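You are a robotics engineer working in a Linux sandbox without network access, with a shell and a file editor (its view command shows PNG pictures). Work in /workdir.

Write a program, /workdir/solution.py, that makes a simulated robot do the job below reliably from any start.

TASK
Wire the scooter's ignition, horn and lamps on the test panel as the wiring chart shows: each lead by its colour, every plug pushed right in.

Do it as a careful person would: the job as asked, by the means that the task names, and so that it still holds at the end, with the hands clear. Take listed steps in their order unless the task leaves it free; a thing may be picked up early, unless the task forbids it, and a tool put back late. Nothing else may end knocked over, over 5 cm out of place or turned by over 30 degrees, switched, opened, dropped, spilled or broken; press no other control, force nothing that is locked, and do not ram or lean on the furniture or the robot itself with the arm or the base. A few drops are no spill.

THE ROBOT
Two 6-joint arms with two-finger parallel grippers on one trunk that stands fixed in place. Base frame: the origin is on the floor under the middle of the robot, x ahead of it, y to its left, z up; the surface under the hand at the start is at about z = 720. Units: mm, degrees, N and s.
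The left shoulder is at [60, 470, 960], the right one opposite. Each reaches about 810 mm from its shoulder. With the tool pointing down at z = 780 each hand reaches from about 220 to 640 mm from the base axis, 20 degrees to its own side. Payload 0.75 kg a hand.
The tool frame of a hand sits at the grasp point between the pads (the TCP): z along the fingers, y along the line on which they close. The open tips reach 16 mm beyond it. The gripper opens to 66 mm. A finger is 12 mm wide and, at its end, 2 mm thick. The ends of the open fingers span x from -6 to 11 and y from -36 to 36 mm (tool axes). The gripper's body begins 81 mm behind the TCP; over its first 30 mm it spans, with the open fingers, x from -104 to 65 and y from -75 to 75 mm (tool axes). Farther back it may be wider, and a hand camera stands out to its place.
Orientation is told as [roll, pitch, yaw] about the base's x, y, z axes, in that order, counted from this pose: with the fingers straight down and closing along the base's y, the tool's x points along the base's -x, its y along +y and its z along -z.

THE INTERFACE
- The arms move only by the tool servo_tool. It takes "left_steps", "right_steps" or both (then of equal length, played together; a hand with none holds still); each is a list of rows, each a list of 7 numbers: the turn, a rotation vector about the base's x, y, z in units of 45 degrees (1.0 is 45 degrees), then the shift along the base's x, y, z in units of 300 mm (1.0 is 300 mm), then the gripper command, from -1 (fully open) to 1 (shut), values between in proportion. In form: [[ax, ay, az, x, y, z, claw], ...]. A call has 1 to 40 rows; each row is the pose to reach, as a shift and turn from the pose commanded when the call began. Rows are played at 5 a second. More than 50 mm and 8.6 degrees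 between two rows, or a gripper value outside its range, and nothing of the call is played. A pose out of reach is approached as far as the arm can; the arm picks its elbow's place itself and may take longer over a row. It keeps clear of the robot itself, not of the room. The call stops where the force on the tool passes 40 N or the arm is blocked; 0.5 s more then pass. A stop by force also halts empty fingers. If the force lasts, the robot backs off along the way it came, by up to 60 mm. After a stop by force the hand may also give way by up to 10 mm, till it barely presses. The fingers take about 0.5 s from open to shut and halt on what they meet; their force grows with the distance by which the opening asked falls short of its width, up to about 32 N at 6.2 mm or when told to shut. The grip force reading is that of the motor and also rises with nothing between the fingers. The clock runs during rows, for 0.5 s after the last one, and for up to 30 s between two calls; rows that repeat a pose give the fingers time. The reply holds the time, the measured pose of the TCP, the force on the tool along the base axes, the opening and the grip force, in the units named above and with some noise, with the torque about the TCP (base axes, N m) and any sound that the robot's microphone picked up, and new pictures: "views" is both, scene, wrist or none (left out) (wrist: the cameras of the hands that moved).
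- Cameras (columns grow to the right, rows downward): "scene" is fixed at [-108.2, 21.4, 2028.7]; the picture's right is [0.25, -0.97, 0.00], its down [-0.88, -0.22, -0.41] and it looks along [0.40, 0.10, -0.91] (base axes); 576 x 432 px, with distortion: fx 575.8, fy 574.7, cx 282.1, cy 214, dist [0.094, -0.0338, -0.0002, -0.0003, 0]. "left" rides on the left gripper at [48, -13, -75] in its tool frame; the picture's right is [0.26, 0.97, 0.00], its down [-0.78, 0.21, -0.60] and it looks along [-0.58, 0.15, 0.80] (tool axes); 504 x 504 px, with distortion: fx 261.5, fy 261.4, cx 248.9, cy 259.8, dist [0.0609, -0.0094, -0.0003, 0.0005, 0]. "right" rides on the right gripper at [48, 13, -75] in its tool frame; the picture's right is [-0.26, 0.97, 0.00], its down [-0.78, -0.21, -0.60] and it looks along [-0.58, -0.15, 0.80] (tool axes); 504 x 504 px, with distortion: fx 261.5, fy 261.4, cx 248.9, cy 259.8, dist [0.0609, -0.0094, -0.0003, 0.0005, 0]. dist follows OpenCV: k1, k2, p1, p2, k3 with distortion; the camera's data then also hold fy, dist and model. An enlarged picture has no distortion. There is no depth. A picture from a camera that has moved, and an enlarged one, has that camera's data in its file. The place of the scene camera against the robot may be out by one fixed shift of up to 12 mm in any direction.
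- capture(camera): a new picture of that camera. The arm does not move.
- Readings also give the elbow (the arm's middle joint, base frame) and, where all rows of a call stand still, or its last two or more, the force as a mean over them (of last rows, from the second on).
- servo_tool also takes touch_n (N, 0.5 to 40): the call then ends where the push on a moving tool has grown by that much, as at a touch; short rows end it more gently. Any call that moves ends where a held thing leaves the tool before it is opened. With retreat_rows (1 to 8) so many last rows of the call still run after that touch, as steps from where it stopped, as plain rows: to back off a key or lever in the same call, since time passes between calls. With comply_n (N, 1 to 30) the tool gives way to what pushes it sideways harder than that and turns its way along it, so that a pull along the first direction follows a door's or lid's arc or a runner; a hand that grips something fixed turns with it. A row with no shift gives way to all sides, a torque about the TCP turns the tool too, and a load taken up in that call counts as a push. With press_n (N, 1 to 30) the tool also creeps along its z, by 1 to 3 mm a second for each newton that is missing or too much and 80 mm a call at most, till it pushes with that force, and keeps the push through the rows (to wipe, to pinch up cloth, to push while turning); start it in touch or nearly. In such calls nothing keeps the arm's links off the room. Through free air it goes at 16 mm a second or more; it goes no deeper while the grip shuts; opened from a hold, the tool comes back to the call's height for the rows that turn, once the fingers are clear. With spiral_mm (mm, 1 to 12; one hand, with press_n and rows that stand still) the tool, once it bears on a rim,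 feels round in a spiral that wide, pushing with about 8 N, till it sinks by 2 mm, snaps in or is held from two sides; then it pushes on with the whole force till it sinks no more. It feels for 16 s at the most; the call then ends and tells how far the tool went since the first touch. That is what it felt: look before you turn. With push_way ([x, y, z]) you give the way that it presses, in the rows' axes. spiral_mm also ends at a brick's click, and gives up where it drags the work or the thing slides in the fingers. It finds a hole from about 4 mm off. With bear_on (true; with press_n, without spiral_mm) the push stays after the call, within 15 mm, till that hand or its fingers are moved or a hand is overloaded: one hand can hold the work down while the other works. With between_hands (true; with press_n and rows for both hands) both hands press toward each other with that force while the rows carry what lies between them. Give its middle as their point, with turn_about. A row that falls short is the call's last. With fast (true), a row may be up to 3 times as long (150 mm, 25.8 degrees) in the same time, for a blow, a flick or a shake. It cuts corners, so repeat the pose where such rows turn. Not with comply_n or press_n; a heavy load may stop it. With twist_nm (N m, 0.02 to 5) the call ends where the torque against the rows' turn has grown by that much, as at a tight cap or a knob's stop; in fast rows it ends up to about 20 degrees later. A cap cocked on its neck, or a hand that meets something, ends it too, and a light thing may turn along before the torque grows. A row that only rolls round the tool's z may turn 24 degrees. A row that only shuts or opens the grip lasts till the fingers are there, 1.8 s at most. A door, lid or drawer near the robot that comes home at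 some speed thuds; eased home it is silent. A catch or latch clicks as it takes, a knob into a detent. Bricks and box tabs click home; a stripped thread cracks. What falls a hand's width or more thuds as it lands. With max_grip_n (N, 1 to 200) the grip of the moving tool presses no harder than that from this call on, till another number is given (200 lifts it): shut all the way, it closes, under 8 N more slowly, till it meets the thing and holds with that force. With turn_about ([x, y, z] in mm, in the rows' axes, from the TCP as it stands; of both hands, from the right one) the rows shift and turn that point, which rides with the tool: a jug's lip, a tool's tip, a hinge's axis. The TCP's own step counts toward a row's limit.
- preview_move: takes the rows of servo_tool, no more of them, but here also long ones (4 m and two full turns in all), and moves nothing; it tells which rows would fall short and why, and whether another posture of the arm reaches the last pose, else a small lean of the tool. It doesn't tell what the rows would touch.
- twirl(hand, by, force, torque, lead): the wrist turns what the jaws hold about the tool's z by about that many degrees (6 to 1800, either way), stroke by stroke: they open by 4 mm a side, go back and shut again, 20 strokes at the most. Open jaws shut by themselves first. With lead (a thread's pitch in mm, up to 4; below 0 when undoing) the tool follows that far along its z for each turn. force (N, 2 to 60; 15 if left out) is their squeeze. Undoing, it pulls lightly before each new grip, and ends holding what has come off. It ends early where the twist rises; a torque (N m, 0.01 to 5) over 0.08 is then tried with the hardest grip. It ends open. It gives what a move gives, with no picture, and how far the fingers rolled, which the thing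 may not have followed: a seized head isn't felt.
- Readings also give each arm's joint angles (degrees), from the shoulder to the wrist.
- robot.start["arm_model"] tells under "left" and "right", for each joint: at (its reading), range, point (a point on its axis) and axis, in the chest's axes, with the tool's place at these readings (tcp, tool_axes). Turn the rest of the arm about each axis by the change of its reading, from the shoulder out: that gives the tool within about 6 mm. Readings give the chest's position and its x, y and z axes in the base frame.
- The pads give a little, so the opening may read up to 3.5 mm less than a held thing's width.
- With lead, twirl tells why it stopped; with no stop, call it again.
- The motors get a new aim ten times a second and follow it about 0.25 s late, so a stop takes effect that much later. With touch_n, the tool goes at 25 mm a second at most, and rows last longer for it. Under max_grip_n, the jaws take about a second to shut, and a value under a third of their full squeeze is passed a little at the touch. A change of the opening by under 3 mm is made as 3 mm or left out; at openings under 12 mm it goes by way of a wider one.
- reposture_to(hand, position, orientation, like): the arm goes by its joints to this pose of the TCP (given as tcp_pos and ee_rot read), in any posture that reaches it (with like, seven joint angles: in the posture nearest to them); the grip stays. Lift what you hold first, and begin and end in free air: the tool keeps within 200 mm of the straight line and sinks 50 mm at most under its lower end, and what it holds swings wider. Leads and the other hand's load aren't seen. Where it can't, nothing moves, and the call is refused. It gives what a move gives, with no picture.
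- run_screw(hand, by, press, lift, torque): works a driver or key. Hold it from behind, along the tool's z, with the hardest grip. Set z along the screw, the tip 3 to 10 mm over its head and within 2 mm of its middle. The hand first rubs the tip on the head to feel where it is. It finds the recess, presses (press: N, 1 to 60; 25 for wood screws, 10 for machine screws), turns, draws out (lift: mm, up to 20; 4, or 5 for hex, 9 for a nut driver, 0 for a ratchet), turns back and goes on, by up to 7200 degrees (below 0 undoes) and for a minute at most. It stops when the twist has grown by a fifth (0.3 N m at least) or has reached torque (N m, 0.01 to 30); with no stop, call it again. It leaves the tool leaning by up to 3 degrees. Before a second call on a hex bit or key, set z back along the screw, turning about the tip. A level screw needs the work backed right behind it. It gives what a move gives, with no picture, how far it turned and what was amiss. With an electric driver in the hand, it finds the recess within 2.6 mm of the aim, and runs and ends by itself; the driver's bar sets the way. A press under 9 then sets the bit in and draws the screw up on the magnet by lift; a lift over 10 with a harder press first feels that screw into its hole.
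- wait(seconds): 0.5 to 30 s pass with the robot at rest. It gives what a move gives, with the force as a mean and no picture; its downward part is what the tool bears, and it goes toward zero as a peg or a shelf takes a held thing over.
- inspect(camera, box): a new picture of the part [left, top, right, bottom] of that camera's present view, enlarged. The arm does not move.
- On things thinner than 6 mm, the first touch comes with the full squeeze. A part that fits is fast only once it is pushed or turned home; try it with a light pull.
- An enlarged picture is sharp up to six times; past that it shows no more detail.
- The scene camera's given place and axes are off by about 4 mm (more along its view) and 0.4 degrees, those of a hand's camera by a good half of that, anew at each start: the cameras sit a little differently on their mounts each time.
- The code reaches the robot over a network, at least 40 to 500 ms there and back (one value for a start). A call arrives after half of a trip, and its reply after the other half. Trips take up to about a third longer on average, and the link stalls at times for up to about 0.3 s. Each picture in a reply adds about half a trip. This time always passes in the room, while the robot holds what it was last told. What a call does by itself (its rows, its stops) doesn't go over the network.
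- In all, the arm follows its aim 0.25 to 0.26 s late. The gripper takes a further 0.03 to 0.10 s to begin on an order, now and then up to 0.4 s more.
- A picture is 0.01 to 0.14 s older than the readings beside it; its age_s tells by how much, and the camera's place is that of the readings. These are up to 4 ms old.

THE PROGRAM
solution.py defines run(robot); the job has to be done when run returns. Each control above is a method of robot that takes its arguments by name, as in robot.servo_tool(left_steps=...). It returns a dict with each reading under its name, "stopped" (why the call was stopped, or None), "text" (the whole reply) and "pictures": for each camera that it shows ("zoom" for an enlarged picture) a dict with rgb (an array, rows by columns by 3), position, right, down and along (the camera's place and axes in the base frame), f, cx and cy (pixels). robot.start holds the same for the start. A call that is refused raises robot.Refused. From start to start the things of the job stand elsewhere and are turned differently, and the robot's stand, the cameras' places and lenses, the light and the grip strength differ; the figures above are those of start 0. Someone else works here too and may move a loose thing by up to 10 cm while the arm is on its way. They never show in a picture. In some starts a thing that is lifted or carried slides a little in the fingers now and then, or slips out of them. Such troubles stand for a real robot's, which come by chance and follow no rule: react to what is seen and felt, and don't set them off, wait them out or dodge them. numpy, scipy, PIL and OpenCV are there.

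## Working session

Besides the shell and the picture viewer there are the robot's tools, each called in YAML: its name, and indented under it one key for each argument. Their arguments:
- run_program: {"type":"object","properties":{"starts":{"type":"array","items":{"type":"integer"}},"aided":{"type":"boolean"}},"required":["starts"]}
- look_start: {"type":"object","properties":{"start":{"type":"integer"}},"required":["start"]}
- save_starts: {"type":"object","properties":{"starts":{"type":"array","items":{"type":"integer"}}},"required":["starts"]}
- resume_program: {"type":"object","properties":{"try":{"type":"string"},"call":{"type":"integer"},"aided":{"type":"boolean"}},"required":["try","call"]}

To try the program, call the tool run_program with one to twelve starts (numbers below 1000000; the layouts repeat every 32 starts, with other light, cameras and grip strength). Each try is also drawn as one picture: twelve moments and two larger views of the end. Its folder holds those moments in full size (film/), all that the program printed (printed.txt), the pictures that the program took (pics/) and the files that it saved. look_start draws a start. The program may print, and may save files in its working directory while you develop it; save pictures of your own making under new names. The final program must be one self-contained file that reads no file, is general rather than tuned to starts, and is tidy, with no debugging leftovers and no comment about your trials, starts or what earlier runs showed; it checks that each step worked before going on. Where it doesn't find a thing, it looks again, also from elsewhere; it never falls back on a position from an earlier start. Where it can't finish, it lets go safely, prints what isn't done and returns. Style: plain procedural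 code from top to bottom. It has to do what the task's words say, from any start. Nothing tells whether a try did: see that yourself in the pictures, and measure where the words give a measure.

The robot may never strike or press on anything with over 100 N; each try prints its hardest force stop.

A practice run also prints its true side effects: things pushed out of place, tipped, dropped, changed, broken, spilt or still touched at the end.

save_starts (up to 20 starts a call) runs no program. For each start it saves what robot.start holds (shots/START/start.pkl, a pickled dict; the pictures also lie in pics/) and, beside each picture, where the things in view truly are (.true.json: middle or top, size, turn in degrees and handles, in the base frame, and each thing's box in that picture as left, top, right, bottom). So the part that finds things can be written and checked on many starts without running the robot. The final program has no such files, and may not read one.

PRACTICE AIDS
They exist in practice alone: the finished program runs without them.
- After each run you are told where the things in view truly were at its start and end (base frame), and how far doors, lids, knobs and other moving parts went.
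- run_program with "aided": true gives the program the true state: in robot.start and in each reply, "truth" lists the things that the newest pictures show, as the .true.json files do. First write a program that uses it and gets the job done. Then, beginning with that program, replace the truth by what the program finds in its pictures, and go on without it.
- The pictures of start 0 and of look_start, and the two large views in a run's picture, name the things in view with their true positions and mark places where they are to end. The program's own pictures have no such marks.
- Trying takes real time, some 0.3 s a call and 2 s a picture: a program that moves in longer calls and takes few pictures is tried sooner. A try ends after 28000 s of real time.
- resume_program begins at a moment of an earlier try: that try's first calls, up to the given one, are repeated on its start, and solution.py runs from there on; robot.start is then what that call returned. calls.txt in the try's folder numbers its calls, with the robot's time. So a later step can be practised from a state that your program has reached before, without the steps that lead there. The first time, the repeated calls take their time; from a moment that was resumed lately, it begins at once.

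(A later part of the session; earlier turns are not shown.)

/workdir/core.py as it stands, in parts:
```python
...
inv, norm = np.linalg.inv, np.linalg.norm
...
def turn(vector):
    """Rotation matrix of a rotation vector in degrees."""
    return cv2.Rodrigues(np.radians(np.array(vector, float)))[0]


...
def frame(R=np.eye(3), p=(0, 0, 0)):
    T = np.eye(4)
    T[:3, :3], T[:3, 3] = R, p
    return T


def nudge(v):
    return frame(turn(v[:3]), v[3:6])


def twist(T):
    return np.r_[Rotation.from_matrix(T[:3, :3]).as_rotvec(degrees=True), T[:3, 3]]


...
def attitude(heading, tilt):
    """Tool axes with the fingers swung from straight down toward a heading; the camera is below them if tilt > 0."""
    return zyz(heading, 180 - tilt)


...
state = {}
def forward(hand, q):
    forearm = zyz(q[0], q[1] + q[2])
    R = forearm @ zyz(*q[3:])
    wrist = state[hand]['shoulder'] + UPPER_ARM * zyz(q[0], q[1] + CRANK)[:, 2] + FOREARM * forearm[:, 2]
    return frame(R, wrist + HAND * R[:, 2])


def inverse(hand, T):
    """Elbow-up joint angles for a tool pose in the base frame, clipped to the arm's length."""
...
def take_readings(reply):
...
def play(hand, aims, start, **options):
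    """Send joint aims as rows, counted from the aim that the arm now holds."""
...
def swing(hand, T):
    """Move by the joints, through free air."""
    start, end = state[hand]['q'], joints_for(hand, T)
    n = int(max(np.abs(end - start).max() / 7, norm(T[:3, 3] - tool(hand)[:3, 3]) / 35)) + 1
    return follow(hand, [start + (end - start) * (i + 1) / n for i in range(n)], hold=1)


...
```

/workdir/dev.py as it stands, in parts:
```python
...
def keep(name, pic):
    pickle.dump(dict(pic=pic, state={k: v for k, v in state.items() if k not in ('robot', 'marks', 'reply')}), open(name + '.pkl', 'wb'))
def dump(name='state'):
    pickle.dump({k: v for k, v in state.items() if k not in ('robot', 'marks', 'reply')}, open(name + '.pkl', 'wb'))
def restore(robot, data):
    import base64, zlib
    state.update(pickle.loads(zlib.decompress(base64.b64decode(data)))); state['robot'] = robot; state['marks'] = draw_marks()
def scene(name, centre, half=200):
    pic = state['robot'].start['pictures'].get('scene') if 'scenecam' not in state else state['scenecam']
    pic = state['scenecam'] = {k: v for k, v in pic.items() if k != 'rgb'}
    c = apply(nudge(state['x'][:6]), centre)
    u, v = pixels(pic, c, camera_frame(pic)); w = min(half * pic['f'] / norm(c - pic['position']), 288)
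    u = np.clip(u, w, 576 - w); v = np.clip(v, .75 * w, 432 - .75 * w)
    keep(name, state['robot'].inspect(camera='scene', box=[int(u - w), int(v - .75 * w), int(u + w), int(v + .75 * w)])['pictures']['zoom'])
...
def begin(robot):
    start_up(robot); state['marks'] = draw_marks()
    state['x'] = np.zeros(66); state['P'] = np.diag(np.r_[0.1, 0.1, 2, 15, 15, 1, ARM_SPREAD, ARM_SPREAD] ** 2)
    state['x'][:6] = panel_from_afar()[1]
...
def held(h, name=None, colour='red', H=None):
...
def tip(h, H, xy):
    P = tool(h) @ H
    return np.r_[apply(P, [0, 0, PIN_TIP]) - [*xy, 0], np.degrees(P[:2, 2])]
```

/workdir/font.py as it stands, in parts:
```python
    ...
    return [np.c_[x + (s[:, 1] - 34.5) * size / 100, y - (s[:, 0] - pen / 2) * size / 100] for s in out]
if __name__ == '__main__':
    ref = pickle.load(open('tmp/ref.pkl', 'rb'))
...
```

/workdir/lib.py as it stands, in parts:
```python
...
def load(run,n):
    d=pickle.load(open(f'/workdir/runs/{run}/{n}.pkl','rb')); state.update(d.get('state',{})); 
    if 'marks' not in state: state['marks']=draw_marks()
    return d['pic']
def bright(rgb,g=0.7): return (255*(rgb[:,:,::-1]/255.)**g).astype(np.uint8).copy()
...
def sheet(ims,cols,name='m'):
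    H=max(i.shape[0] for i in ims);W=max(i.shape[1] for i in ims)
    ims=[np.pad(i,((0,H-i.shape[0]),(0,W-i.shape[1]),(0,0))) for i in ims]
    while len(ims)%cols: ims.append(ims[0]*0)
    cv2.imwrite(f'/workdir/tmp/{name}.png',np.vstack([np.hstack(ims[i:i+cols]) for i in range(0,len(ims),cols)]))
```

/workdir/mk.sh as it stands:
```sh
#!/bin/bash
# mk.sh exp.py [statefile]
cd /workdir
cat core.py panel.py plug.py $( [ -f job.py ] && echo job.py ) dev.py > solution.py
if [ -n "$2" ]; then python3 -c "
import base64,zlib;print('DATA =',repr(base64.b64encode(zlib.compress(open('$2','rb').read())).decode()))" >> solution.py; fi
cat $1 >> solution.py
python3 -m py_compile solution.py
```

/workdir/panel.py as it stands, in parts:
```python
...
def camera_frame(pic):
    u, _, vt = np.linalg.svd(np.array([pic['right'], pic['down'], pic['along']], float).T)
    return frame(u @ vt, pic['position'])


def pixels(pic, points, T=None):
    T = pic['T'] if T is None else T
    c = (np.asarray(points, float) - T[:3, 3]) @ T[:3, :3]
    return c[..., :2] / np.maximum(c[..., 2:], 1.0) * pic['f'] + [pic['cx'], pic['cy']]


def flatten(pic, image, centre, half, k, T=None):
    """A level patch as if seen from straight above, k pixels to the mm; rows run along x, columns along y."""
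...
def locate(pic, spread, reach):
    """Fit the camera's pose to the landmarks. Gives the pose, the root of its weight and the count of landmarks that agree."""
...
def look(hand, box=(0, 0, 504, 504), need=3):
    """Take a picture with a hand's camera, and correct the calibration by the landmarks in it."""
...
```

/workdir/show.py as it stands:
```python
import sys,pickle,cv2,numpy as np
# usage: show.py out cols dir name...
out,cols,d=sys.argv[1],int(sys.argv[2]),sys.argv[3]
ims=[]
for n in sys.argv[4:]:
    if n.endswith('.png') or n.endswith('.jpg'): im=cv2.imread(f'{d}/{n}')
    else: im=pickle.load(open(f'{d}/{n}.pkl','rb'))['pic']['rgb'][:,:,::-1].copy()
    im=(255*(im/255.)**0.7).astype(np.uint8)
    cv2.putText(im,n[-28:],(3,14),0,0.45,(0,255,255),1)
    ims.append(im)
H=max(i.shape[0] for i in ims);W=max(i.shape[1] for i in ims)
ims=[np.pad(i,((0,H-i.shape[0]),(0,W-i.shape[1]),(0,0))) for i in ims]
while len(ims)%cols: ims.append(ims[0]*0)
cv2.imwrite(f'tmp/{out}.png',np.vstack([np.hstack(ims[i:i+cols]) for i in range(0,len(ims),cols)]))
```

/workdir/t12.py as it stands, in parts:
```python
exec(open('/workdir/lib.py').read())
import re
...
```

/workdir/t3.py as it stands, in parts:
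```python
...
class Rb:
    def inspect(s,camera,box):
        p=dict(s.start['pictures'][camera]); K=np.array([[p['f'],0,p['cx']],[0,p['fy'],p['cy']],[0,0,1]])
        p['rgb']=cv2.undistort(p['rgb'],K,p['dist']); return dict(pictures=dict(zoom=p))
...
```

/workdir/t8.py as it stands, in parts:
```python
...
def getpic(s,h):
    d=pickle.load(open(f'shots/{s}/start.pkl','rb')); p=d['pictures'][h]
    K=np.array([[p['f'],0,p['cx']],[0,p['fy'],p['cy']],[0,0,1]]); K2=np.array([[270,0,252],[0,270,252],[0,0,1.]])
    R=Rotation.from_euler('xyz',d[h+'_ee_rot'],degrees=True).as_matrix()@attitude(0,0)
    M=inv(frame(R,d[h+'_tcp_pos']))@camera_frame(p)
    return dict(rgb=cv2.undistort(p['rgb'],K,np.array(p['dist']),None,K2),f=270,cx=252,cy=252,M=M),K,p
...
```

run_program:
  starts: [7,4]

```text
start 7: the program ran to its end; ended at 140 s after 84 calls; force stops 0; side effects: none; picture: runs/013_start7/film.png
truly, at the start (base frame, mm): red lead middle [520.0, 468.0, 735.0]; red plug middle [496.0, 385.0, 739.0], turned 0.0 degrees; red plug middle [544.0, 385.0, 739.0], turned 0.0 degrees; yellow lead middle [430.0, 468.0, 735.0]; yellow plug middle [406.0, 385.0, 739.0], turned 0.0 degrees; yellow plug middle [454.0, 385.0, 739.0], turned 0.0 degrees; white lead middle [339.0, 468.0, 735.0]; white plug middle [316.0, 385.0, 739.0], turned 0.0 degrees; white plug middle [364.0, 385.0, 739.0], turned 0.0 degrees; green lead middle [519.0, -200.0, 735.0]; green plug middle [494.0, -116.0, 739.0], turned 0.0 degrees; green plug middle [542.0, -116.0, 739.0], turned 0.0 degrees; blue lead middle [429.0, -200.0, 735.0]; blue plug middle [404.0, -116.0, 739.0], turned 0.0 degrees; blue plug middle [452.0, -116.0, 739.0], turned 0.0 degrees; purple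 lead middle [338.0, -200.0, 735.0]
truly, at the end (base frame, mm): red lead middle [519.0, 468.0, 735.0]; red plug middle [495.0, 385.0, 739.0], turned -1.0 degrees; red plug middle [543.0, 385.0, 739.0], turned -1.0 degrees; yellow lead middle [430.0, 468.0, 735.0]; yellow plug middle [405.0, 385.0, 739.0], turned -1.0 degrees; yellow plug middle [453.0, 385.0, 739.0], turned -1.0 degrees; white lead middle [339.0, 468.0, 735.0]; white plug middle [315.0, 385.0, 739.0], turned -179.0 degrees; white plug middle [363.0, 385.0, 739.0], turned -1.0 degrees; green lead middle [519.0, -200.0, 735.0]; green plug middle [495.0, -116.0, 739.0], turned 0.0 degrees; green plug middle [543.0, -116.0, 739.0], turned 16.0 degrees; blue lead middle [429.0, -200.0, 735.0]; blue plug middle [405.0, -116.0, 739.0], turned 0.0 degrees; blue plug middle [453.0, -116.0, 739.0], turned 3.0 degrees; purple lead middle [339.0, -200.0, 735.0]
band [0.14 0.6  0.55 0.18 0.37 0.2 ] [ 0.    4.29  4.09 -0.08  0.1   0.  ]
38
29
[-0.5  2.5  5.9] [-141.8    97.03  -19.14]
left 0 deg/Nm [ 0.84 -0.05] kp 68 res 0.205 range 0.376
left 1 deg/Nm [ 0.08 -0.66] kp 680 res 0.201 range 0.22
left 2 deg/Nm [ 0.23 -0.17] kp 249 res 0.195 range 0.308
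left 3 deg/Nm [ 0.28 -0.77] kp 207 res 0.461 range 0.465
left 4 deg/Nm [ 0.71 -0.11] kp 81 res 0.254 range 0.356
left 5 deg/Nm [4.52 0.53] kp 13 res 0.458 range 0.499
band [0.09 0.55 0.52 0.3  0.24 0.03] [ 0.    3.54  3.84 -0.02  0.12  0.01]
35
31
[5.9 3.  6.5] [-140.49 -231.15  -16.91]
right 0 deg/Nm [ 0.68 -0.12] kp 84 res 0.256 range 0.495
right 1 deg/Nm [ 0.11 -0.53] kp 509 res 0.195 range 0.232
right 2 deg/Nm [0.24 0.22] kp 242 res 0.157 range 0.372
right 3 deg/Nm [ 0.53 -0.2 ] kp 108 res 0.402 range 0.424
right 4 deg/Nm [0.36 0.2 ] kp 158 res 0.165 range 0.248
right 5 deg/Nm [ 6.17 -0.05] kp 9 res 0.358 range 0.439

start 4: the program ran to its end; ended at 154 s after 84 calls; force stops 0; side effects: none; picture: runs/013_start4/film.png
truly, at the start (base frame, mm): red lead middle [523.0, 471.0, 735.0]; red plug middle [499.0, 387.0, 739.0], turned 0.0 degrees; red plug middle [547.0, 387.0, 739.0], turned 0.0 degrees; yellow lead middle [433.0, 471.0, 735.0]; yellow plug middle [409.0, 387.0, 739.0], turned 0.0 degrees; yellow plug middle [457.0, 387.0, 739.0], turned 0.0 degrees; white lead middle [343.0, 471.0, 735.0]; white plug middle [319.0, 388.0, 739.0], turned 0.0 degrees; white plug middle [367.0, 388.0, 739.0], turned 0.0 degrees; green lead middle [520.0, -198.0, 735.0]; green plug middle [496.0, -114.0, 739.0], turned 0.0 degrees; green plug middle [544.0, -114.0, 739.0], turned 0.0 degrees; blue lead middle [430.0, -197.0, 735.0]; blue plug middle [406.0, -114.0, 739.0], turned 0.0 degrees; blue plug middle [454.0, -114.0, 739.0], turned 0.0 degrees; purple lead middle [339.0, -197.0, 735.0]
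truly, at the end (base frame, mm): red lead middle [523.0, 471.0, 735.0]; red plug middle [498.0, 387.0, 739.0], turned 179.0 degrees; red plug middle [546.0, 387.0, 739.0], turned 1.0 degrees; yellow lead middle [433.0, 471.0, 735.0]; yellow plug middle [408.0, 387.0, 739.0], turned 179.0 degrees; yellow plug middle [456.0, 387.0, 739.0], turned 1.0 degrees; white lead middle [342.0, 471.0, 735.0]; white plug middle [318.0, 388.0, 739.0], turned 177.0 degrees; white plug middle [366.0, 388.0, 739.0], turned 1.0 degrees; green lead middle [520.0, -198.0, 735.0]; green plug middle [496.0, -114.0, 739.0], turned 0.0 degrees; green plug middle [544.0, -114.0, 739.0], turned -178.0 degrees; blue lead middle [430.0, -197.0, 735.0]; blue plug middle [406.0, -114.0, 739.0], turned 0.0 degrees; blue plug middle [454.0, -114.0, 739.0], turned -173.0 degrees; purple lead middle [339.0, -197.0, 735.0]
band [0.09 0.71 0.57 0.22 0.49 0.03] [ 0.    5.44  4.1  -0.06  0.1   0.  ]
36
34
[-1.9  6.4 15.9] [-140.72   98.07  -17.51]
left 0 deg/Nm [ 0.77 -0.07] kp 74 res 0.192 range 0.524
left 1 deg/Nm [ 0.11 -0.81] kp 501 res 0.169 range 0.22
left 2 deg/Nm [ 0.23 -0.06] kp 247 res 0.161 range 0.313
left 3 deg/Nm [0.67 0.45] kp 86 res 0.422 range 0.454
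left 4 deg/Nm [0.44 0.2 ] kp 129 res 0.24 range 0.33
left 5 deg/Nm [ 2.42 -0.32] kp 24 res 0.518 range 0.528
band [0.03 0.53 0.43 0.3  0.29 0.03] [ 0.    3.6   3.83 -0.03  0.11  0.01]
39
35
[4.7 3.9 7. ] [-142.03 -229.89  -18.67]
right 0 deg/Nm [0.75 0.01] kp 76 res 0.238 range 0.473
right 1 deg/Nm [ 0.12 -0.15] kp 471 res 0.192 range 0.229
right 2 deg/Nm [0.27 0.08] kp 216 res 0.145 range 0.367
right 3 deg/Nm [0.85 0.25] kp 67 res 0.433 range 0.468
right 4 deg/Nm [0.45 0.45] kp 126 res 0.202 range 0.292
right 5 deg/Nm [ 0.34 -0.46] kp 170 res 0.481 range 0.482
```

```bash
cd /workdir; for d in $(ls -d runs/* | tail -2); do echo $d; cat $d/printed.txt | cut -c1-200; done
```

```text
runs/013_start4
band [0.09 0.71 0.57 0.22 0.49 0.03] [ 0.    5.44  4.1  -0.06  0.1   0.  ]
36
34
[-1.9  6.4 15.9] [-140.72   98.07  -17.51]
left 0 deg/Nm [ 0.77 -0.07] kp 74 res 0.192 range 0.524
left 1 deg/Nm [ 0.11 -0.81] kp 501 res 0.169 range 0.22
left 2 deg/Nm [ 0.23 -0.06] kp 247 res 0.161 range 0.313
left 3 deg/Nm [0.67 0.45] kp 86 res 0.422 range 0.454
left 4 deg/Nm [0.44 0.2 ] kp 129 res 0.24 range 0.33
left 5 deg/Nm [ 2.42 -0.32] kp 24 res 0.518 range 0.528
band [0.03 0.53 0.43 0.3  0.29 0.03] [ 0.    3.6   3.83 -0.03  0.11  0.01]
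39
35
[4.7 3.9 7. ] [-142.03 -229.89  -18.67]
right 0 deg/Nm [0.75 0.01] kp 76 res 0.238 range 0.473
right 1 deg/Nm [ 0.12 -0.15] kp 471 res 0.192 range 0.229
right 2 deg/Nm [0.27 0.08] kp 216 res 0.145 range 0.367
right 3 deg/Nm [0.85 0.25] kp 67 res 0.433 range 0.468
right 4 deg/Nm [0.45 0.45] kp 126 res 0.202 range 0.292
right 5 deg/Nm [ 0.34 -0.46] kp 170 res 0.481 range 0.482
runs/013_start7
band [0.14 0.6  0.55 0.18 0.37 0.2 ] [ 0.    4.29  4.09 -0.08  0.1   0.  ]
38
29
[-0.5  2.5  5.9] [-141.8    97.03  -19.14]
left 0 deg/Nm [ 0.84 -0.05] kp 68 res 0.205 range 0.376
left 1 deg/Nm [ 0.08 -0.66] kp 680 res 0.201 range 0.22
left 2 deg/Nm [ 0.23 -0.17] kp 249 res 0.195 range 0.308
left 3 deg/Nm [ 0.28 -0.77] kp 207 res 0.461 range 0.465
left 4 deg/Nm [ 0.71 -0.11] kp 81 res 0.254 range 0.356
left 5 deg/Nm [4.52 0.53] kp 13 res 0.458 range 0.499
band [0.09 0.55 0.52 0.3  0.24 0.03] [ 0.    3.54  3.84 -0.02  0.12  0.01]
35
31
[5.9 3.  6.5] [-140.49 -231.15  -16.91]
right 0 deg/Nm [ 0.68 -0.12] kp 84 res 0.256 range 0.495
right 1 deg/Nm [ 0.11 -0.53] kp 509 res 0.195 range 0.232
right 2 deg/Nm [0.24 0.22] kp 242 res 0.157 range 0.372
right 3 deg/Nm [ 0.53 -0.2 ] kp 108 res 0.402 range 0.424
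right 4 deg/Nm [0.36 0.2 ] kp 158 res 0.165 range 0.248
right 5 deg/Nm [ 6.17 -0.05] kp 9 res 0.358 range 0.439
```

```bash
cd /workdir; cat > e8.py <<'EOF'
def run(robot):
    restore(robot, DATA); take_readings(robot.start); h = 'left'; H = state['H']; xy = (1, 162)
    print(tip(h, H, xy))
    arm = state[h]; q0 = arm['q']
    play(h, [q0] * 5, q0, press_n=25, spiral_mm=3, push_way=[0, 0, -1])
    r = state['reply']; print(tip(h, H, xy), arm['force'], r[h + '_ft_torque'], arm['gap'], r['stopped'])
    pic = look(h, (160, 100, 360, 300)); keep('p', pic); H2 = held(h, H=H); print('   plug', tip(h, H2, xy))
    print(state['reply']['text'])
    scene('s3', (0, 162, 20), 70)
    dump()
EOF
./mk.sh e8.py runs/011_start7/state.pkl
```

```text
(no output)
```

resume_program:
  try: "runs/011_start7"
  call: 37

```text
start 7: the program ran to its end; ended at 62 s after 4 calls; force stops 0; side effects: el red a is still touched; picture: runs/014_start7/film.png
truly, at the start (base frame, mm): red lead middle [520.0, 468.0, 735.0]; red plug middle [496.0, 385.0, 739.0], turned 0.0 degrees; red plug middle [544.0, 385.0, 739.0], turned 0.0 degrees; yellow lead middle [430.0, 468.0, 735.0]; yellow plug middle [406.0, 385.0, 739.0], turned 0.0 degrees; yellow plug middle [454.0, 385.0, 739.0], turned 0.0 degrees; white lead middle [339.0, 468.0, 735.0]; white plug middle [316.0, 385.0, 739.0], turned 0.0 degrees; white plug middle [364.0, 385.0, 739.0], turned 0.0 degrees; green lead middle [519.0, -200.0, 735.0]; green plug middle [494.0, -116.0, 739.0], turned 0.0 degrees; green plug middle [542.0, -116.0, 739.0], turned 0.0 degrees; blue lead middle [429.0, -200.0, 735.0]; blue plug middle [404.0, -116.0, 739.0], turned 0.0 degrees; blue plug middle [452.0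, -116.0, 739.0], turned 0.0 degrees; purple lead middle [338.0, -200.0, 735.0]
truly, at the end (base frame, mm): red lead middle [441.0, 359.0, 776.0]; red plug middle [434.0, 296.0, 779.0], turned -156.0 degrees; red plug middle [538.0, 362.0, 739.0], turned 72.0 degrees; yellow lead middle [430.0, 468.0, 735.0]; yellow plug middle [406.0, 385.0, 739.0], turned 0.0 degrees; yellow plug middle [454.0, 385.0, 739.0], turned 0.0 degrees; white lead middle [339.0, 468.0, 735.0]; white plug middle [316.0, 385.0, 739.0], turned 0.0 degrees; green lead middle [519.0, -200.0, 735.0]; green plug middle [495.0, -116.0, 739.0], turned 0.0 degrees; green plug middle [543.0, -116.0, 739.0], turned 0.0 degrees; blue lead middle [429.0, -200.0, 735.0]; blue plug middle [405.0, -116.0, 739.0], turned 0.0 degrees; blue plug middle [453.0, -116.0, 739.0], turned 0.0 degrees; purple lead middle [338.0, -200.0, 735.0]; purple plug middle [315.0, -116.0, 739.0], turned 0.0 degrees
[-0.82  0.31  2.32 -0.26 -0.24]
[  2.36   0.3  -15.5    2.58  -0.4 ] [-3.1 -0.1  4.8] [0.02, 0.0, 0.06] 12.6 stopped in row 5 (left hand): it sank and bears again, or is held from two sides; the commanded pose is now the measured one
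held 0.8796716333012886 [ 1.05  0.15 12.86] [0.82 0.02 0.57] tip [22.82  0.81 27.95]
   plug [  0.11   0.01 -14.57  -0.93  -0.15]
clock: 60.5
left_tcp_pos: [424.4, 285.3, 789.4]
left_ee_rot: [0.0, -54.7, 17.3]
left_ft_force: [-3.1, -0.1, 4.8]
left_mean force: [-3.48, 2.55, 9.19]
left_ft_torque: [0.02, 0.0, 0.06]
left_finger_gap: 12.6
left_grasp_force: 33.4
left_joint angles: [48.2, 31.3, 0.0, 128.0, -98.5, 48.6, 154.5]
left_elbow: [198.0, 316.1, 1185.0]
right_tcp_pos: [327.8, -379.0, 955.0]
right_ee_rot: [0.7, 0.5, 0.0]
right_ft_force: [1.7, 0.4, 0.7]
right_mean force: [1.18, 0.45, -0.09]
right_ft_torque: [-0.04, 0.09, 0.05]
right_finger_gap: 65.9
right_grasp_force: 0.0
right_joint angles: [18.1, -10.3, 0.0, 122.0, 0.9, 68.6, 17.8]
right_elbow: [65.0, -468.1, 1265.9]
left joints allow a turn about the tool's z of: [330.0, -20.0]
the left tool went since the first touch: [0.1, 0.7, -14.1]
chest position: [-0.2, -0.0, 959.9]
chest axes: [[1.0, 0.0, 0.0002], [0.0, 1.0, 0.0001], [-0.0002, -0.0001, 1.0]]
heard: snap
stopped in row 5 (left hand): it sank and bears again, or is held from two sides; the commanded pose is now the measured one
```

```bash
cd /workdir; cat > e10.py <<'EOF'
def run(robot):
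    begin(robot); h = 'left'
    print(state['x'][:6])
    def probe(h, T):
        A = forward(h, state[h]['q']); rows = []
        for B in (frame(T[:3, :3], T[:3, 3] + [0, 0, 200]), T):
            rows.append([*map(float, twist(B @ inv(A))[:3] / 45), *map(float, (B[:3, 3] - A[:3, 3]) / 300), -1.0])
        r = robot.preview_move(**{h + '_steps': rows})
        return r['text']
    swing('right', inv(nudge(state['x'][:6])) @ frame(attitude(0, 0), (330, -380, 950)))
    for y in (100, 250):
        for x in (400, 380, 360, 340, 320, 300):
            T = frame(attitude(10, 50), (x, y, 790)); print(x, y, inverse(h, T).round(0), probe(h, T).replace('\n', ' | '))
    for x in (300, 260, 240, 220, 200, 180):
        T = frame(attitude(0, 0), (x, 200, 750)); print(x, inverse(h, T).round(0), probe(h, T).replace('\n', ' | '))
    for x in (300, 260, 240, 220, 200, 180):
        T = frame(attitude(90, -40), (x, 380, 750)); print(x, inverse(h, T).round(0), probe(h, T).replace('\n', ' | '))
    keep('s', robot.inspect(camera='scene', box=[0, 0, 576, 432])['pictures']['zoom'])
    swing(h, inv(nudge(state['x'][:6])) @ frame(attitude(0, 55), (480, 250, 850)))
    swing(h, inv(nudge(state['x'][:6])) @ frame(attitude(0, 0), (420, 250, 850)))
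    keep('a', look(h))
    swing(h, inv(nudge(state['x'][:6])) @ frame(attitude(0, 0) @ turn([0, 0, 150]), (420, 250, 850)))
    keep('b', look(h))
EOF
./mk.sh e10.py; python3 - <<'EOF'
import json,glob,numpy as np
for s in range(32):
    ps=[]
    for f in glob.glob(f'/workdir/shots/{s}/pics/*.true.json'):
        d=json.load(open(f))
        for t in (d if isinstance(d,list) else d.get('things',d)):
            if t['name']=='red plug': ps.append(t['centre'])
    p=min(ps) if ps else None
    c=json.load(open(f'/workdir/shots/{s}/pics/000_scene.json'))
    print(s, None if p is None else (p[0]-63,p[1]-251), np.round(c['position']))
EOF
```

```text
0 (399.0, 127.0) [-108.   21. 2029.]
1 (541.0, 147.0) [  66. -571. 1216.]
2 (490.0, 91.0) [ 240.  -48. 1738.]
3 (396.0, 81.0) [ 142. -717. 1096.]
4 (436.0, 136.0) [  76.  -33. 1712.]
5 (385.0, 132.0) [ 111. -729. 1106.]
6 (444.0, 183.0) [ 194.  -11. 1725.]
7 (433.0, 134.0) [ 152. -686. 1039.]
8 (393.0, 106.0) [-137.  115. 2040.]
9 (484.0, 92.0) [  58. -598. 1233.]
10 (446.0, 173.0) [ 334. -666. 1207.]
11 (444.0, 99.0) [  38. -654. 1217.]
12 (394.0, 100.0) [ -44.  -52. 2053.]
13 (541.0, 97.0) [ 136. -662. 1034.]
14 (389.0, 145.0) [-192. -457. 1240.]
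15 (445.0, 107.0) [ 146. -674. 1216.]
16 (493.0, 88.0) [  34. -570. 1233.]
17 (489.0, 47.0) [ 130. -673. 1212.]
18 (440.0, 141.0) [ 180. -656. 1117.]
19 (441.0, 169.0) [ 208. -660. 1039.]
20 (487.0, 106.0) [ 137. -647. 1180.]
21 (496.0, 127.0) [  81. -590. 1190.]
22 (437.0, 127.0) [  88. -606. 1224.]
23 (386.0, 163.0) [ 236. -705. 1151.]
24 (441.0, 73.0) [-268. -356. 1207.]
25 (433.0, 66.0) [ -39.  291. 2038.]
26 (439.0, 127.0) [ 141. -662. 1037.]
27 (485.0, 81.0) [-390. -746. 1989.]
28 (490.0, 85.0) [ 142. -690. 1146.]
29 (437.0, 117.0) [ 147.   -5. 1741.]
30 (546.0, 104.0) [  72. -615. 1153.]
31 (495.0, 85.0) [ 167. -686. 1086.]
```

run_program:
  starts: [7]

```text
start 7: the program ran to its end; ended at 25 s after 32 calls; force stops 0; side effects: none; picture: runs/015_start7/film.png
truly, at the start (base frame, mm): red lead middle [520.0, 468.0, 735.0]; red plug middle [496.0, 385.0, 739.0], turned 0.0 degrees; red plug middle [544.0, 385.0, 739.0], turned 0.0 degrees; yellow lead middle [430.0, 468.0, 735.0]; yellow plug middle [406.0, 385.0, 739.0], turned 0.0 degrees; yellow plug middle [454.0, 385.0, 739.0], turned 0.0 degrees; white lead middle [339.0, 468.0, 735.0]; white plug middle [316.0, 385.0, 739.0], turned 0.0 degrees; white plug middle [364.0, 385.0, 739.0], turned 0.0 degrees; green lead middle [519.0, -200.0, 735.0]; green plug middle [494.0, -116.0, 739.0], turned 0.0 degrees; green plug middle [542.0, -116.0, 739.0], turned 0.0 degrees; blue lead middle [429.0, -200.0, 735.0]; blue plug middle [404.0, -116.0, 739.0], turned 0.0 degrees; blue plug middle [452.0, -116.0, 739.0], turned 0.0 degrees; purple lead middle [338.0, -200.0, 735.0]
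truly, at the end (base frame, mm): red lead middle [520.0, 468.0, 735.0]; red plug middle [496.0, 385.0, 739.0], turned 0.0 degrees; red plug middle [544.0, 385.0, 739.0], turned 0.0 degrees; yellow lead middle [430.0, 468.0, 735.0]; yellow plug middle [406.0, 385.0, 739.0], turned 0.0 degrees; yellow plug middle [454.0, 385.0, 739.0], turned 0.0 degrees; white lead middle [339.0, 468.0, 735.0]; white plug middle [316.0, 385.0, 739.0], turned 0.0 degrees; white plug middle [364.0, 385.0, 739.0], turned 0.0 degrees; green lead middle [519.0, -200.0, 735.0]; green plug middle [494.0, -116.0, 739.0], turned 0.0 degrees; green plug middle [542.0, -116.0, 739.0], turned 0.0 degrees; blue lead middle [429.0, -200.0, 735.0]; blue plug middle [404.0, -116.0, 739.0], turned 0.0 degrees; blue plug middle [452.0, -116.0, 739.0], turned 0.0 degrees; purple lead middle [338.0, -200.0, 735.0]
reach
360 250 [ -59.   27.  134.   94.   46. -154.] every row is in reach
340 250 [ -62.   26.  136.   92.   47. -156.] every row is in reach
320 250 [ -66.   25.  138.   89.   48. -158.] every row is in reach
300 250 [ -70.   25.  139.   86.   49. -159.] every row is in reach
300 [-48.  28. 118.   0.  34. -48.] every row is in reach
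260 [-53.  25. 124.   0.  31. -53.] every row is in reach
240 [-56.  24. 127.   0.  30. -56.] left hand would fall short: row 2 (row 2: the arm would meet the robot's body; short by 3.0 mm and 0.0 degrees; no clear posture reaches the last pose from here; it does with the tool turned by [-11.0, 11.0, 0.0] degrees about the base axes)
220 [-59.  23. 129.   0.  28. -59.] left hand would fall short: row 2 (row 2: the arm would meet the robot's body; short by 14.0 mm and 0.0 degrees; no clear posture reaches the last pose from here; it does with the tool turned by [0.0, 15.0, 0.0] degrees about the base axes)
200 [-63.  22. 131.   0.  27. -63.] left hand would fall short: row 2 (row 2: the arm would meet the robot's body; short by 43.0 mm and 0.0 degrees; no clear posture reaches the last pose from here; it does with the tool turned by [0.0, 15.0, 0.0] degrees about the base axes)
180 [-66.  21. 133.   0.  26. -66.] left hand would fall short: row 2 (row 2: the arm would meet the robot's body; short by 99.0 mm and 0.0 degrees; no clear posture reaches the last pose from here)
300 [  9.  27. 143. -70.  43. -15.] every row is in reach
260 [ 11.  26. 150. -75.  41.  -5.] every row is in reach
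240 [ 12.  26. 154. -78.  40.   0.] left hand would fall short: row 2 (row 2: the arm would meet the robot's body; short by 79.0 mm and 0.0 degrees; no clear posture reaches the last pose from here; it does with the tool turned by [-11.0, 8.0, -7.0] degrees about the base axes)
220 [ 14.  26. 158. -81.  39.   7.] left hand would fall short: row 2 (row 2: the arm would meet the robot's body; short by 111.0 mm and 0.0 degrees; no clear posture reaches the last pose from here; it does with the tool turned by [0.0, 23.0, -19.0] degrees about the base axes)
200 [ 15.  27. 162. -85.  38.  13.] left hand would fall short: row 2 (row 2: the arm would meet the robot's body; short by 135.0 mm and 0.0 degrees; no clear posture reaches the last pose from here)
180 [ 18.  29. 165. -89.  38.  21.] left hand would fall short: row 2 (row 2: the arm would meet the robot's body; short by 149.0 mm and 0.0 degrees; no clear posture reaches the last pose from here)
```

```bash
cd /workdir; d=$(ls -d runs/* | tail -1); cat $d/printed.txt | cut -c1-420; python3 show.py m 3 $d s a b
```

```text
[  0.     0.     0.   429.27 119.53 768.  ]
400 100 [ -65.   41.   98.   70.   52. -127.] every row is in reach
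380 100 [ -67.   40.  100.   70.   53. -129.] every row is in reach
360 100 [ -69.   39.  102.   69.   54. -131.] every row is in reach
340 100 [ -72.   39.  104.   68.   55. -133.] every row is in reach
320 100 [ -75.   38.  105.   67.   56. -134.] every row is in reach
300 100 [ -77.   38.  107.   66.   57. -136.] every row is in reach
400 250 [ -53.   28.  129.   97.   43. -150.] every row is in reach
380 250 [ -56.   27.  132.   95.   44. -152.] every row is in reach
360 250 [ -59.   27.  134.   94.   46. -154.] every row is in reach
340 250 [ -62.   26.  136.   92.   47. -156.] every row is in reach
320 250 [ -66.   25.  138.   89.   48. -158.] every row is in reach
300 250 [ -70.   25.  139.   86.   49. -159.] every row is in reach
300 [-48.  28. 118.   0.  34. -48.] every row is in reach
260 [-53.  25. 124.   0.  31. -53.] every row is in reach
240 [-56.  24. 127.   0.  30. -56.] left hand would fall short: row 2 (row 2: the arm would meet the robot's body; short by 3.0 mm and 0.0 degrees; no clear posture reaches the last pose from here; it does with the tool turned by [-11.0, 11.0, 0.0] degrees about the base axes)
220 [-59.  23. 129.   0.  28. -59.] left hand would fall short: row 2 (row 2: the arm would meet the robot's body; short by 14.0 mm and 0.0 degrees; no clear posture reaches the last pose from here; it does with the tool turned by [0.0, 15.0, 0.0] degrees about the base axes)
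200 [-63.  22. 131.   0.  27. -63.] left hand would fall short: row 2 (row 2: the arm would meet the robot's body; short by 43.0 mm and 0.0 degrees; no clear posture reaches the last pose from here; it does with the tool turned by [0.0, 15.0, 0.0] degrees about the base axes)
180 [-66.  21. 133.   0.  26. -66.] left hand would fall short: row 2 (row 2: the arm would meet the robot's body; short by 99.0 mm and 0.0 degrees; no clear posture reaches the last pose from here)
300 [  9.  27. 143. -70.  43. -15.] every row is in reach
260 [ 11.  26. 150. -75.  41.  -5.] every row is in reach
240 [ 12.  26. 154. -78.  40.   0.] left hand would fall short: row 2 (row 2: the arm would meet the robot's body; short by 79.0 mm and 0.0 degrees; no clear posture reaches the last pose from here; it does with the tool turned by [-11.0, 8.0, -7.0] degrees about the base axes)
220 [ 14.  26. 158. -81.  39.   7.] left hand would fall short: row 2 (row 2: the arm would meet the robot's body; short by 111.0 mm and 0.0 degrees; no clear posture reaches the last pose from here; it does with the tool turned by [0.0, 23.0, -19.0] degrees about the base axes)
200 [ 15.  27. 162. -85.  38.  13.] left hand would fall short: row 2 (row 2: the arm would meet the robot's body; short by 135.0 mm and 0.0 degrees; no clear posture reaches the last pose from here)
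180 [ 18.  29. 165. -89.  38.  21.] left hand would fall short: row 2 (row 2: the arm would meet the robot's body; short by 149.0 mm and 0.0 degrees; no clear posture reaches the last pose from here)
```

View /workdir/tmp/m.png

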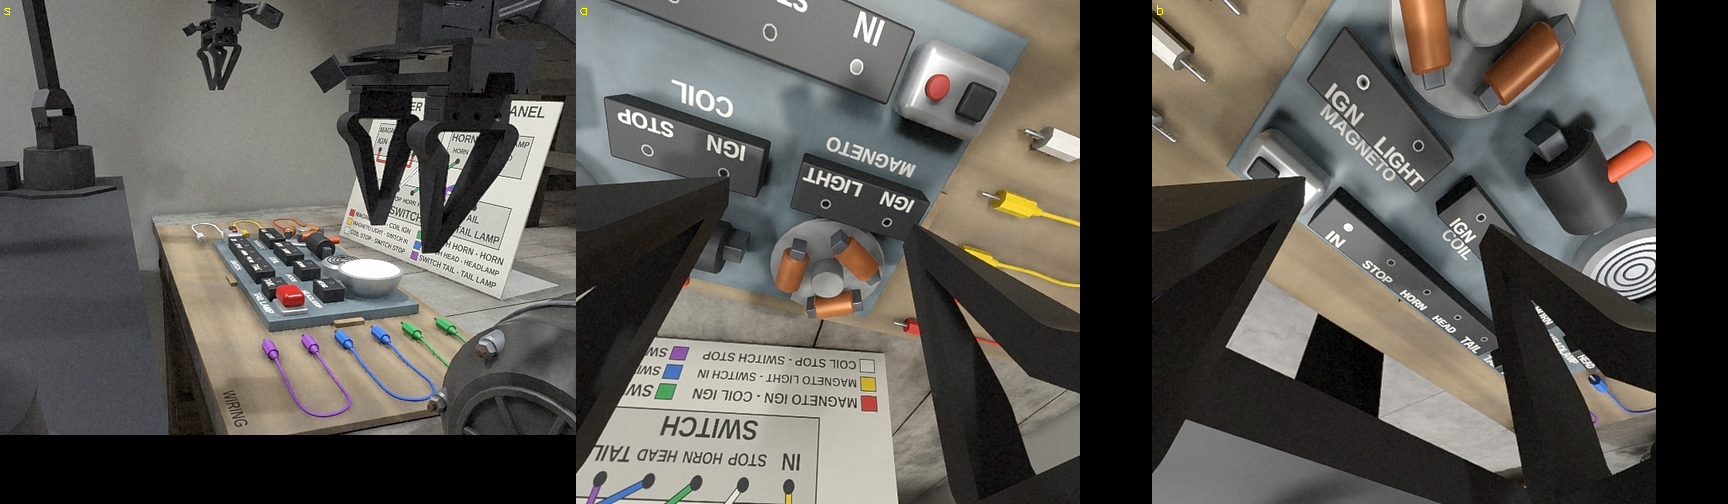

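```bash
cd /workdir; cat > t13.py <<'EOF'
exec(open('/workdir/lib.py').read())
import json,glob
def centre(s):
    ps=[t['centre'] for f in glob.glob(f'/workdir/shots/{s}/pics/*.true.json') for t in json.load(open(f)) if t['name']=='red plug']
    p=min(ps); return np.array([p[0]-63,p[1]-251,768.])
def scenepic(s):
    d=pickle.load(open(f'shots/{s}/start.pkl','rb')); p=d['pictures']['scene']
    K=np.array([[p['f'],0,p['cx']],[0,p['fy'],p['cy']],[0,0,1]]); K2=np.array([[p['f'],0,330],[0,p['f'],250],[0,0,1.]])
    m=cv2.initUndistortRectifyMap(K,np.array(p['dist']),None,K2,(660,500),cv2.CV_32FC1)
    return dict(rgb=cv2.remap(p['rgb'],*m,cv2.INTER_LINEAR),f=p['f'],cx=330,cy=250,T=frame(p=-centre(s))@camera_frame(p))
if __name__=='__main__':
    ims=[]
    for s in (0,2,4,6,8,12,25,27,29,14,24,1):
        p=scenepic(s); k=.4
        im=flatten(p,bright(p['rgb'],.55),(50,-50,-40),(420,750),k)[::-1,::-1].copy()
        for y in range(-700,701,100):
            for x in range(-300,401,100):
                cv2.circle(im,(int((700-y)*k),int((470-x)*k)),1,(0,255,255),-1)
        cv2.putText(im,str(s),(5,20),0,.7,(0,255,255),2); ims.append(im)
    sheet(ims,3)
EOF
python3 t13.py
```

```text
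Traceback (most recent call last):
  File "/workdir/t13.py", line 14, in <module>
    p=scenepic(s); k=.4
  File "/workdir/t13.py", line 10, in scenepic
    return dict(rgb=cv2.remap(p['rgb'],*m,cv2.INTER_LINEAR),f=p['f'],cx=330,cy=250,T=frame(p=-centre(s))@camera_frame(p))
                                                                                              ~~~~~~^^^
  File "/workdir/t13.py", line 4, in centre
    ps=[t['centre'] for f in glob.glob(f'/workdir/shots/{s}/pics/*.true.json') for t in json.load(open(f)) if t['name']=='red plug']
                                                                                                              ~^^^^^^^^
TypeError: string indices must be integers, not 'str'
```

View /workdir/tmp/m.png

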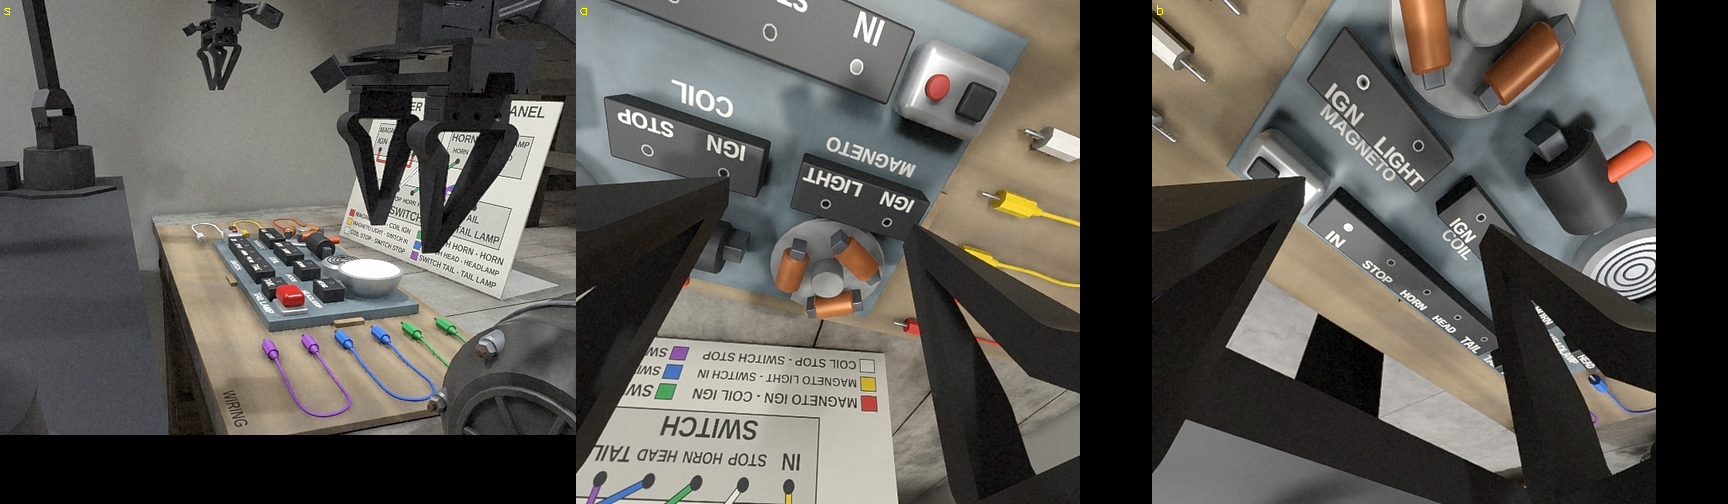

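```bash
cd /workdir; sed -i "s/for t in json.load(open(f)) if/for t in json.load(open(f))['things'] if/" t13.py; python3 t13.py
```

```text
(no output)
```

View /workdir/tmp/m.png

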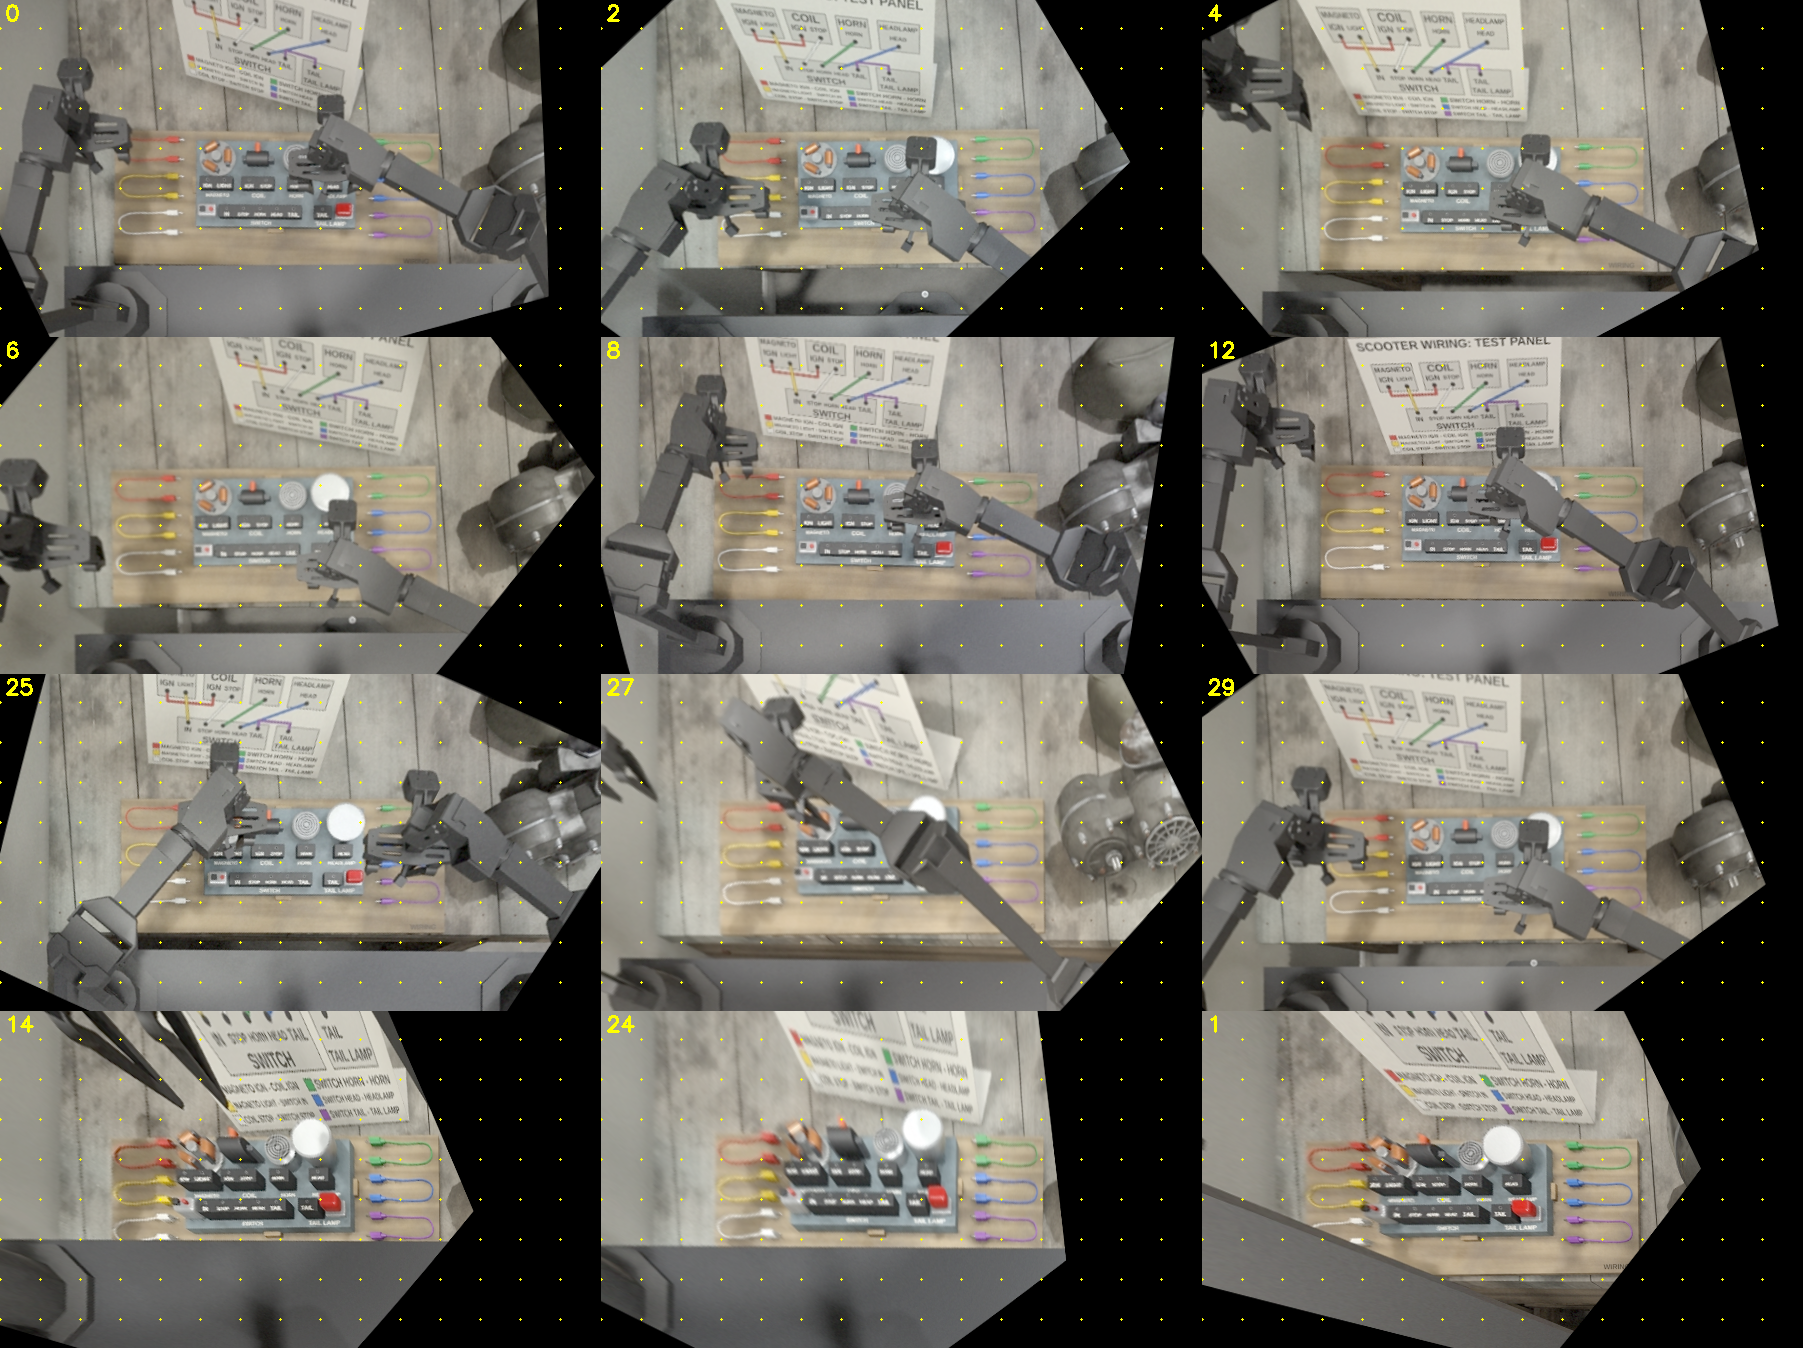

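```bash
cd /workdir; cat > t14.py <<'EOF'
exec(open('/workdir/lib.py').read())
F=[(0,0,105,195,0,-20),(-4,142,14,39.5,0,0),(-4,42,14,39.5,0,0),(-4,-50,14,21.5,0,0),(-4,-140,14,21.5,0,0),(-72,35,14,99.5,0,0),(-72,-115,14,21.5,0,0),
(-70,163,19,24,0,10),(58,142,0,0,44,10),(56,42,17,32,0,16),(58,-50,0,0,36,0),(58,-140,0,0,44,26),(-70,-163,16,22,0,2),(0,200,15,5,0,-28),(0,-200,15,5,0,-28),(-110,0,5,15,0,-28),(110,0,5,15,0,-28)]
ims=[]
for run,n in (('011_start7','c1'),('011_start7','c2'),('011_start7','c4'),('011_start7','c5'),('015_start7','s')):
    p=load(run,n)
    if n=='s':
        p['T']=inv(nudge([0,0,-.33,432,133,768]))@camera_frame(p); T,w,m=locate(p,np.diag([1,1,1,15,15,15.])**2,40); print(m)
        if m>5: p['T']=T
    im=cv2.resize(bright(p['rgb']),None,fx=2,fy=2,interpolation=cv2.INTER_CUBIC)
    for x,y,a,b,r,z in F:
        t=np.radians(np.arange(5,366,10)); pts=np.c_[x+a*np.sign(np.cos(t))+r*np.cos(t),y+b*np.sign(np.sin(t))+r*np.sin(t),z+0*t]
        if ((pts-p['T'][:3,3])@p['T'][:3,2]).min()>20: cv2.polylines(im,[((pixels(p,pts)+.5)*2).astype(np.int32)],False,(0,255,255),1)
    ims.append(im[:760,:1008] if n!='s' else im[300:864,200:1152])
sheet(ims,2)
EOF
python3 t14.py
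```

```text
0
```

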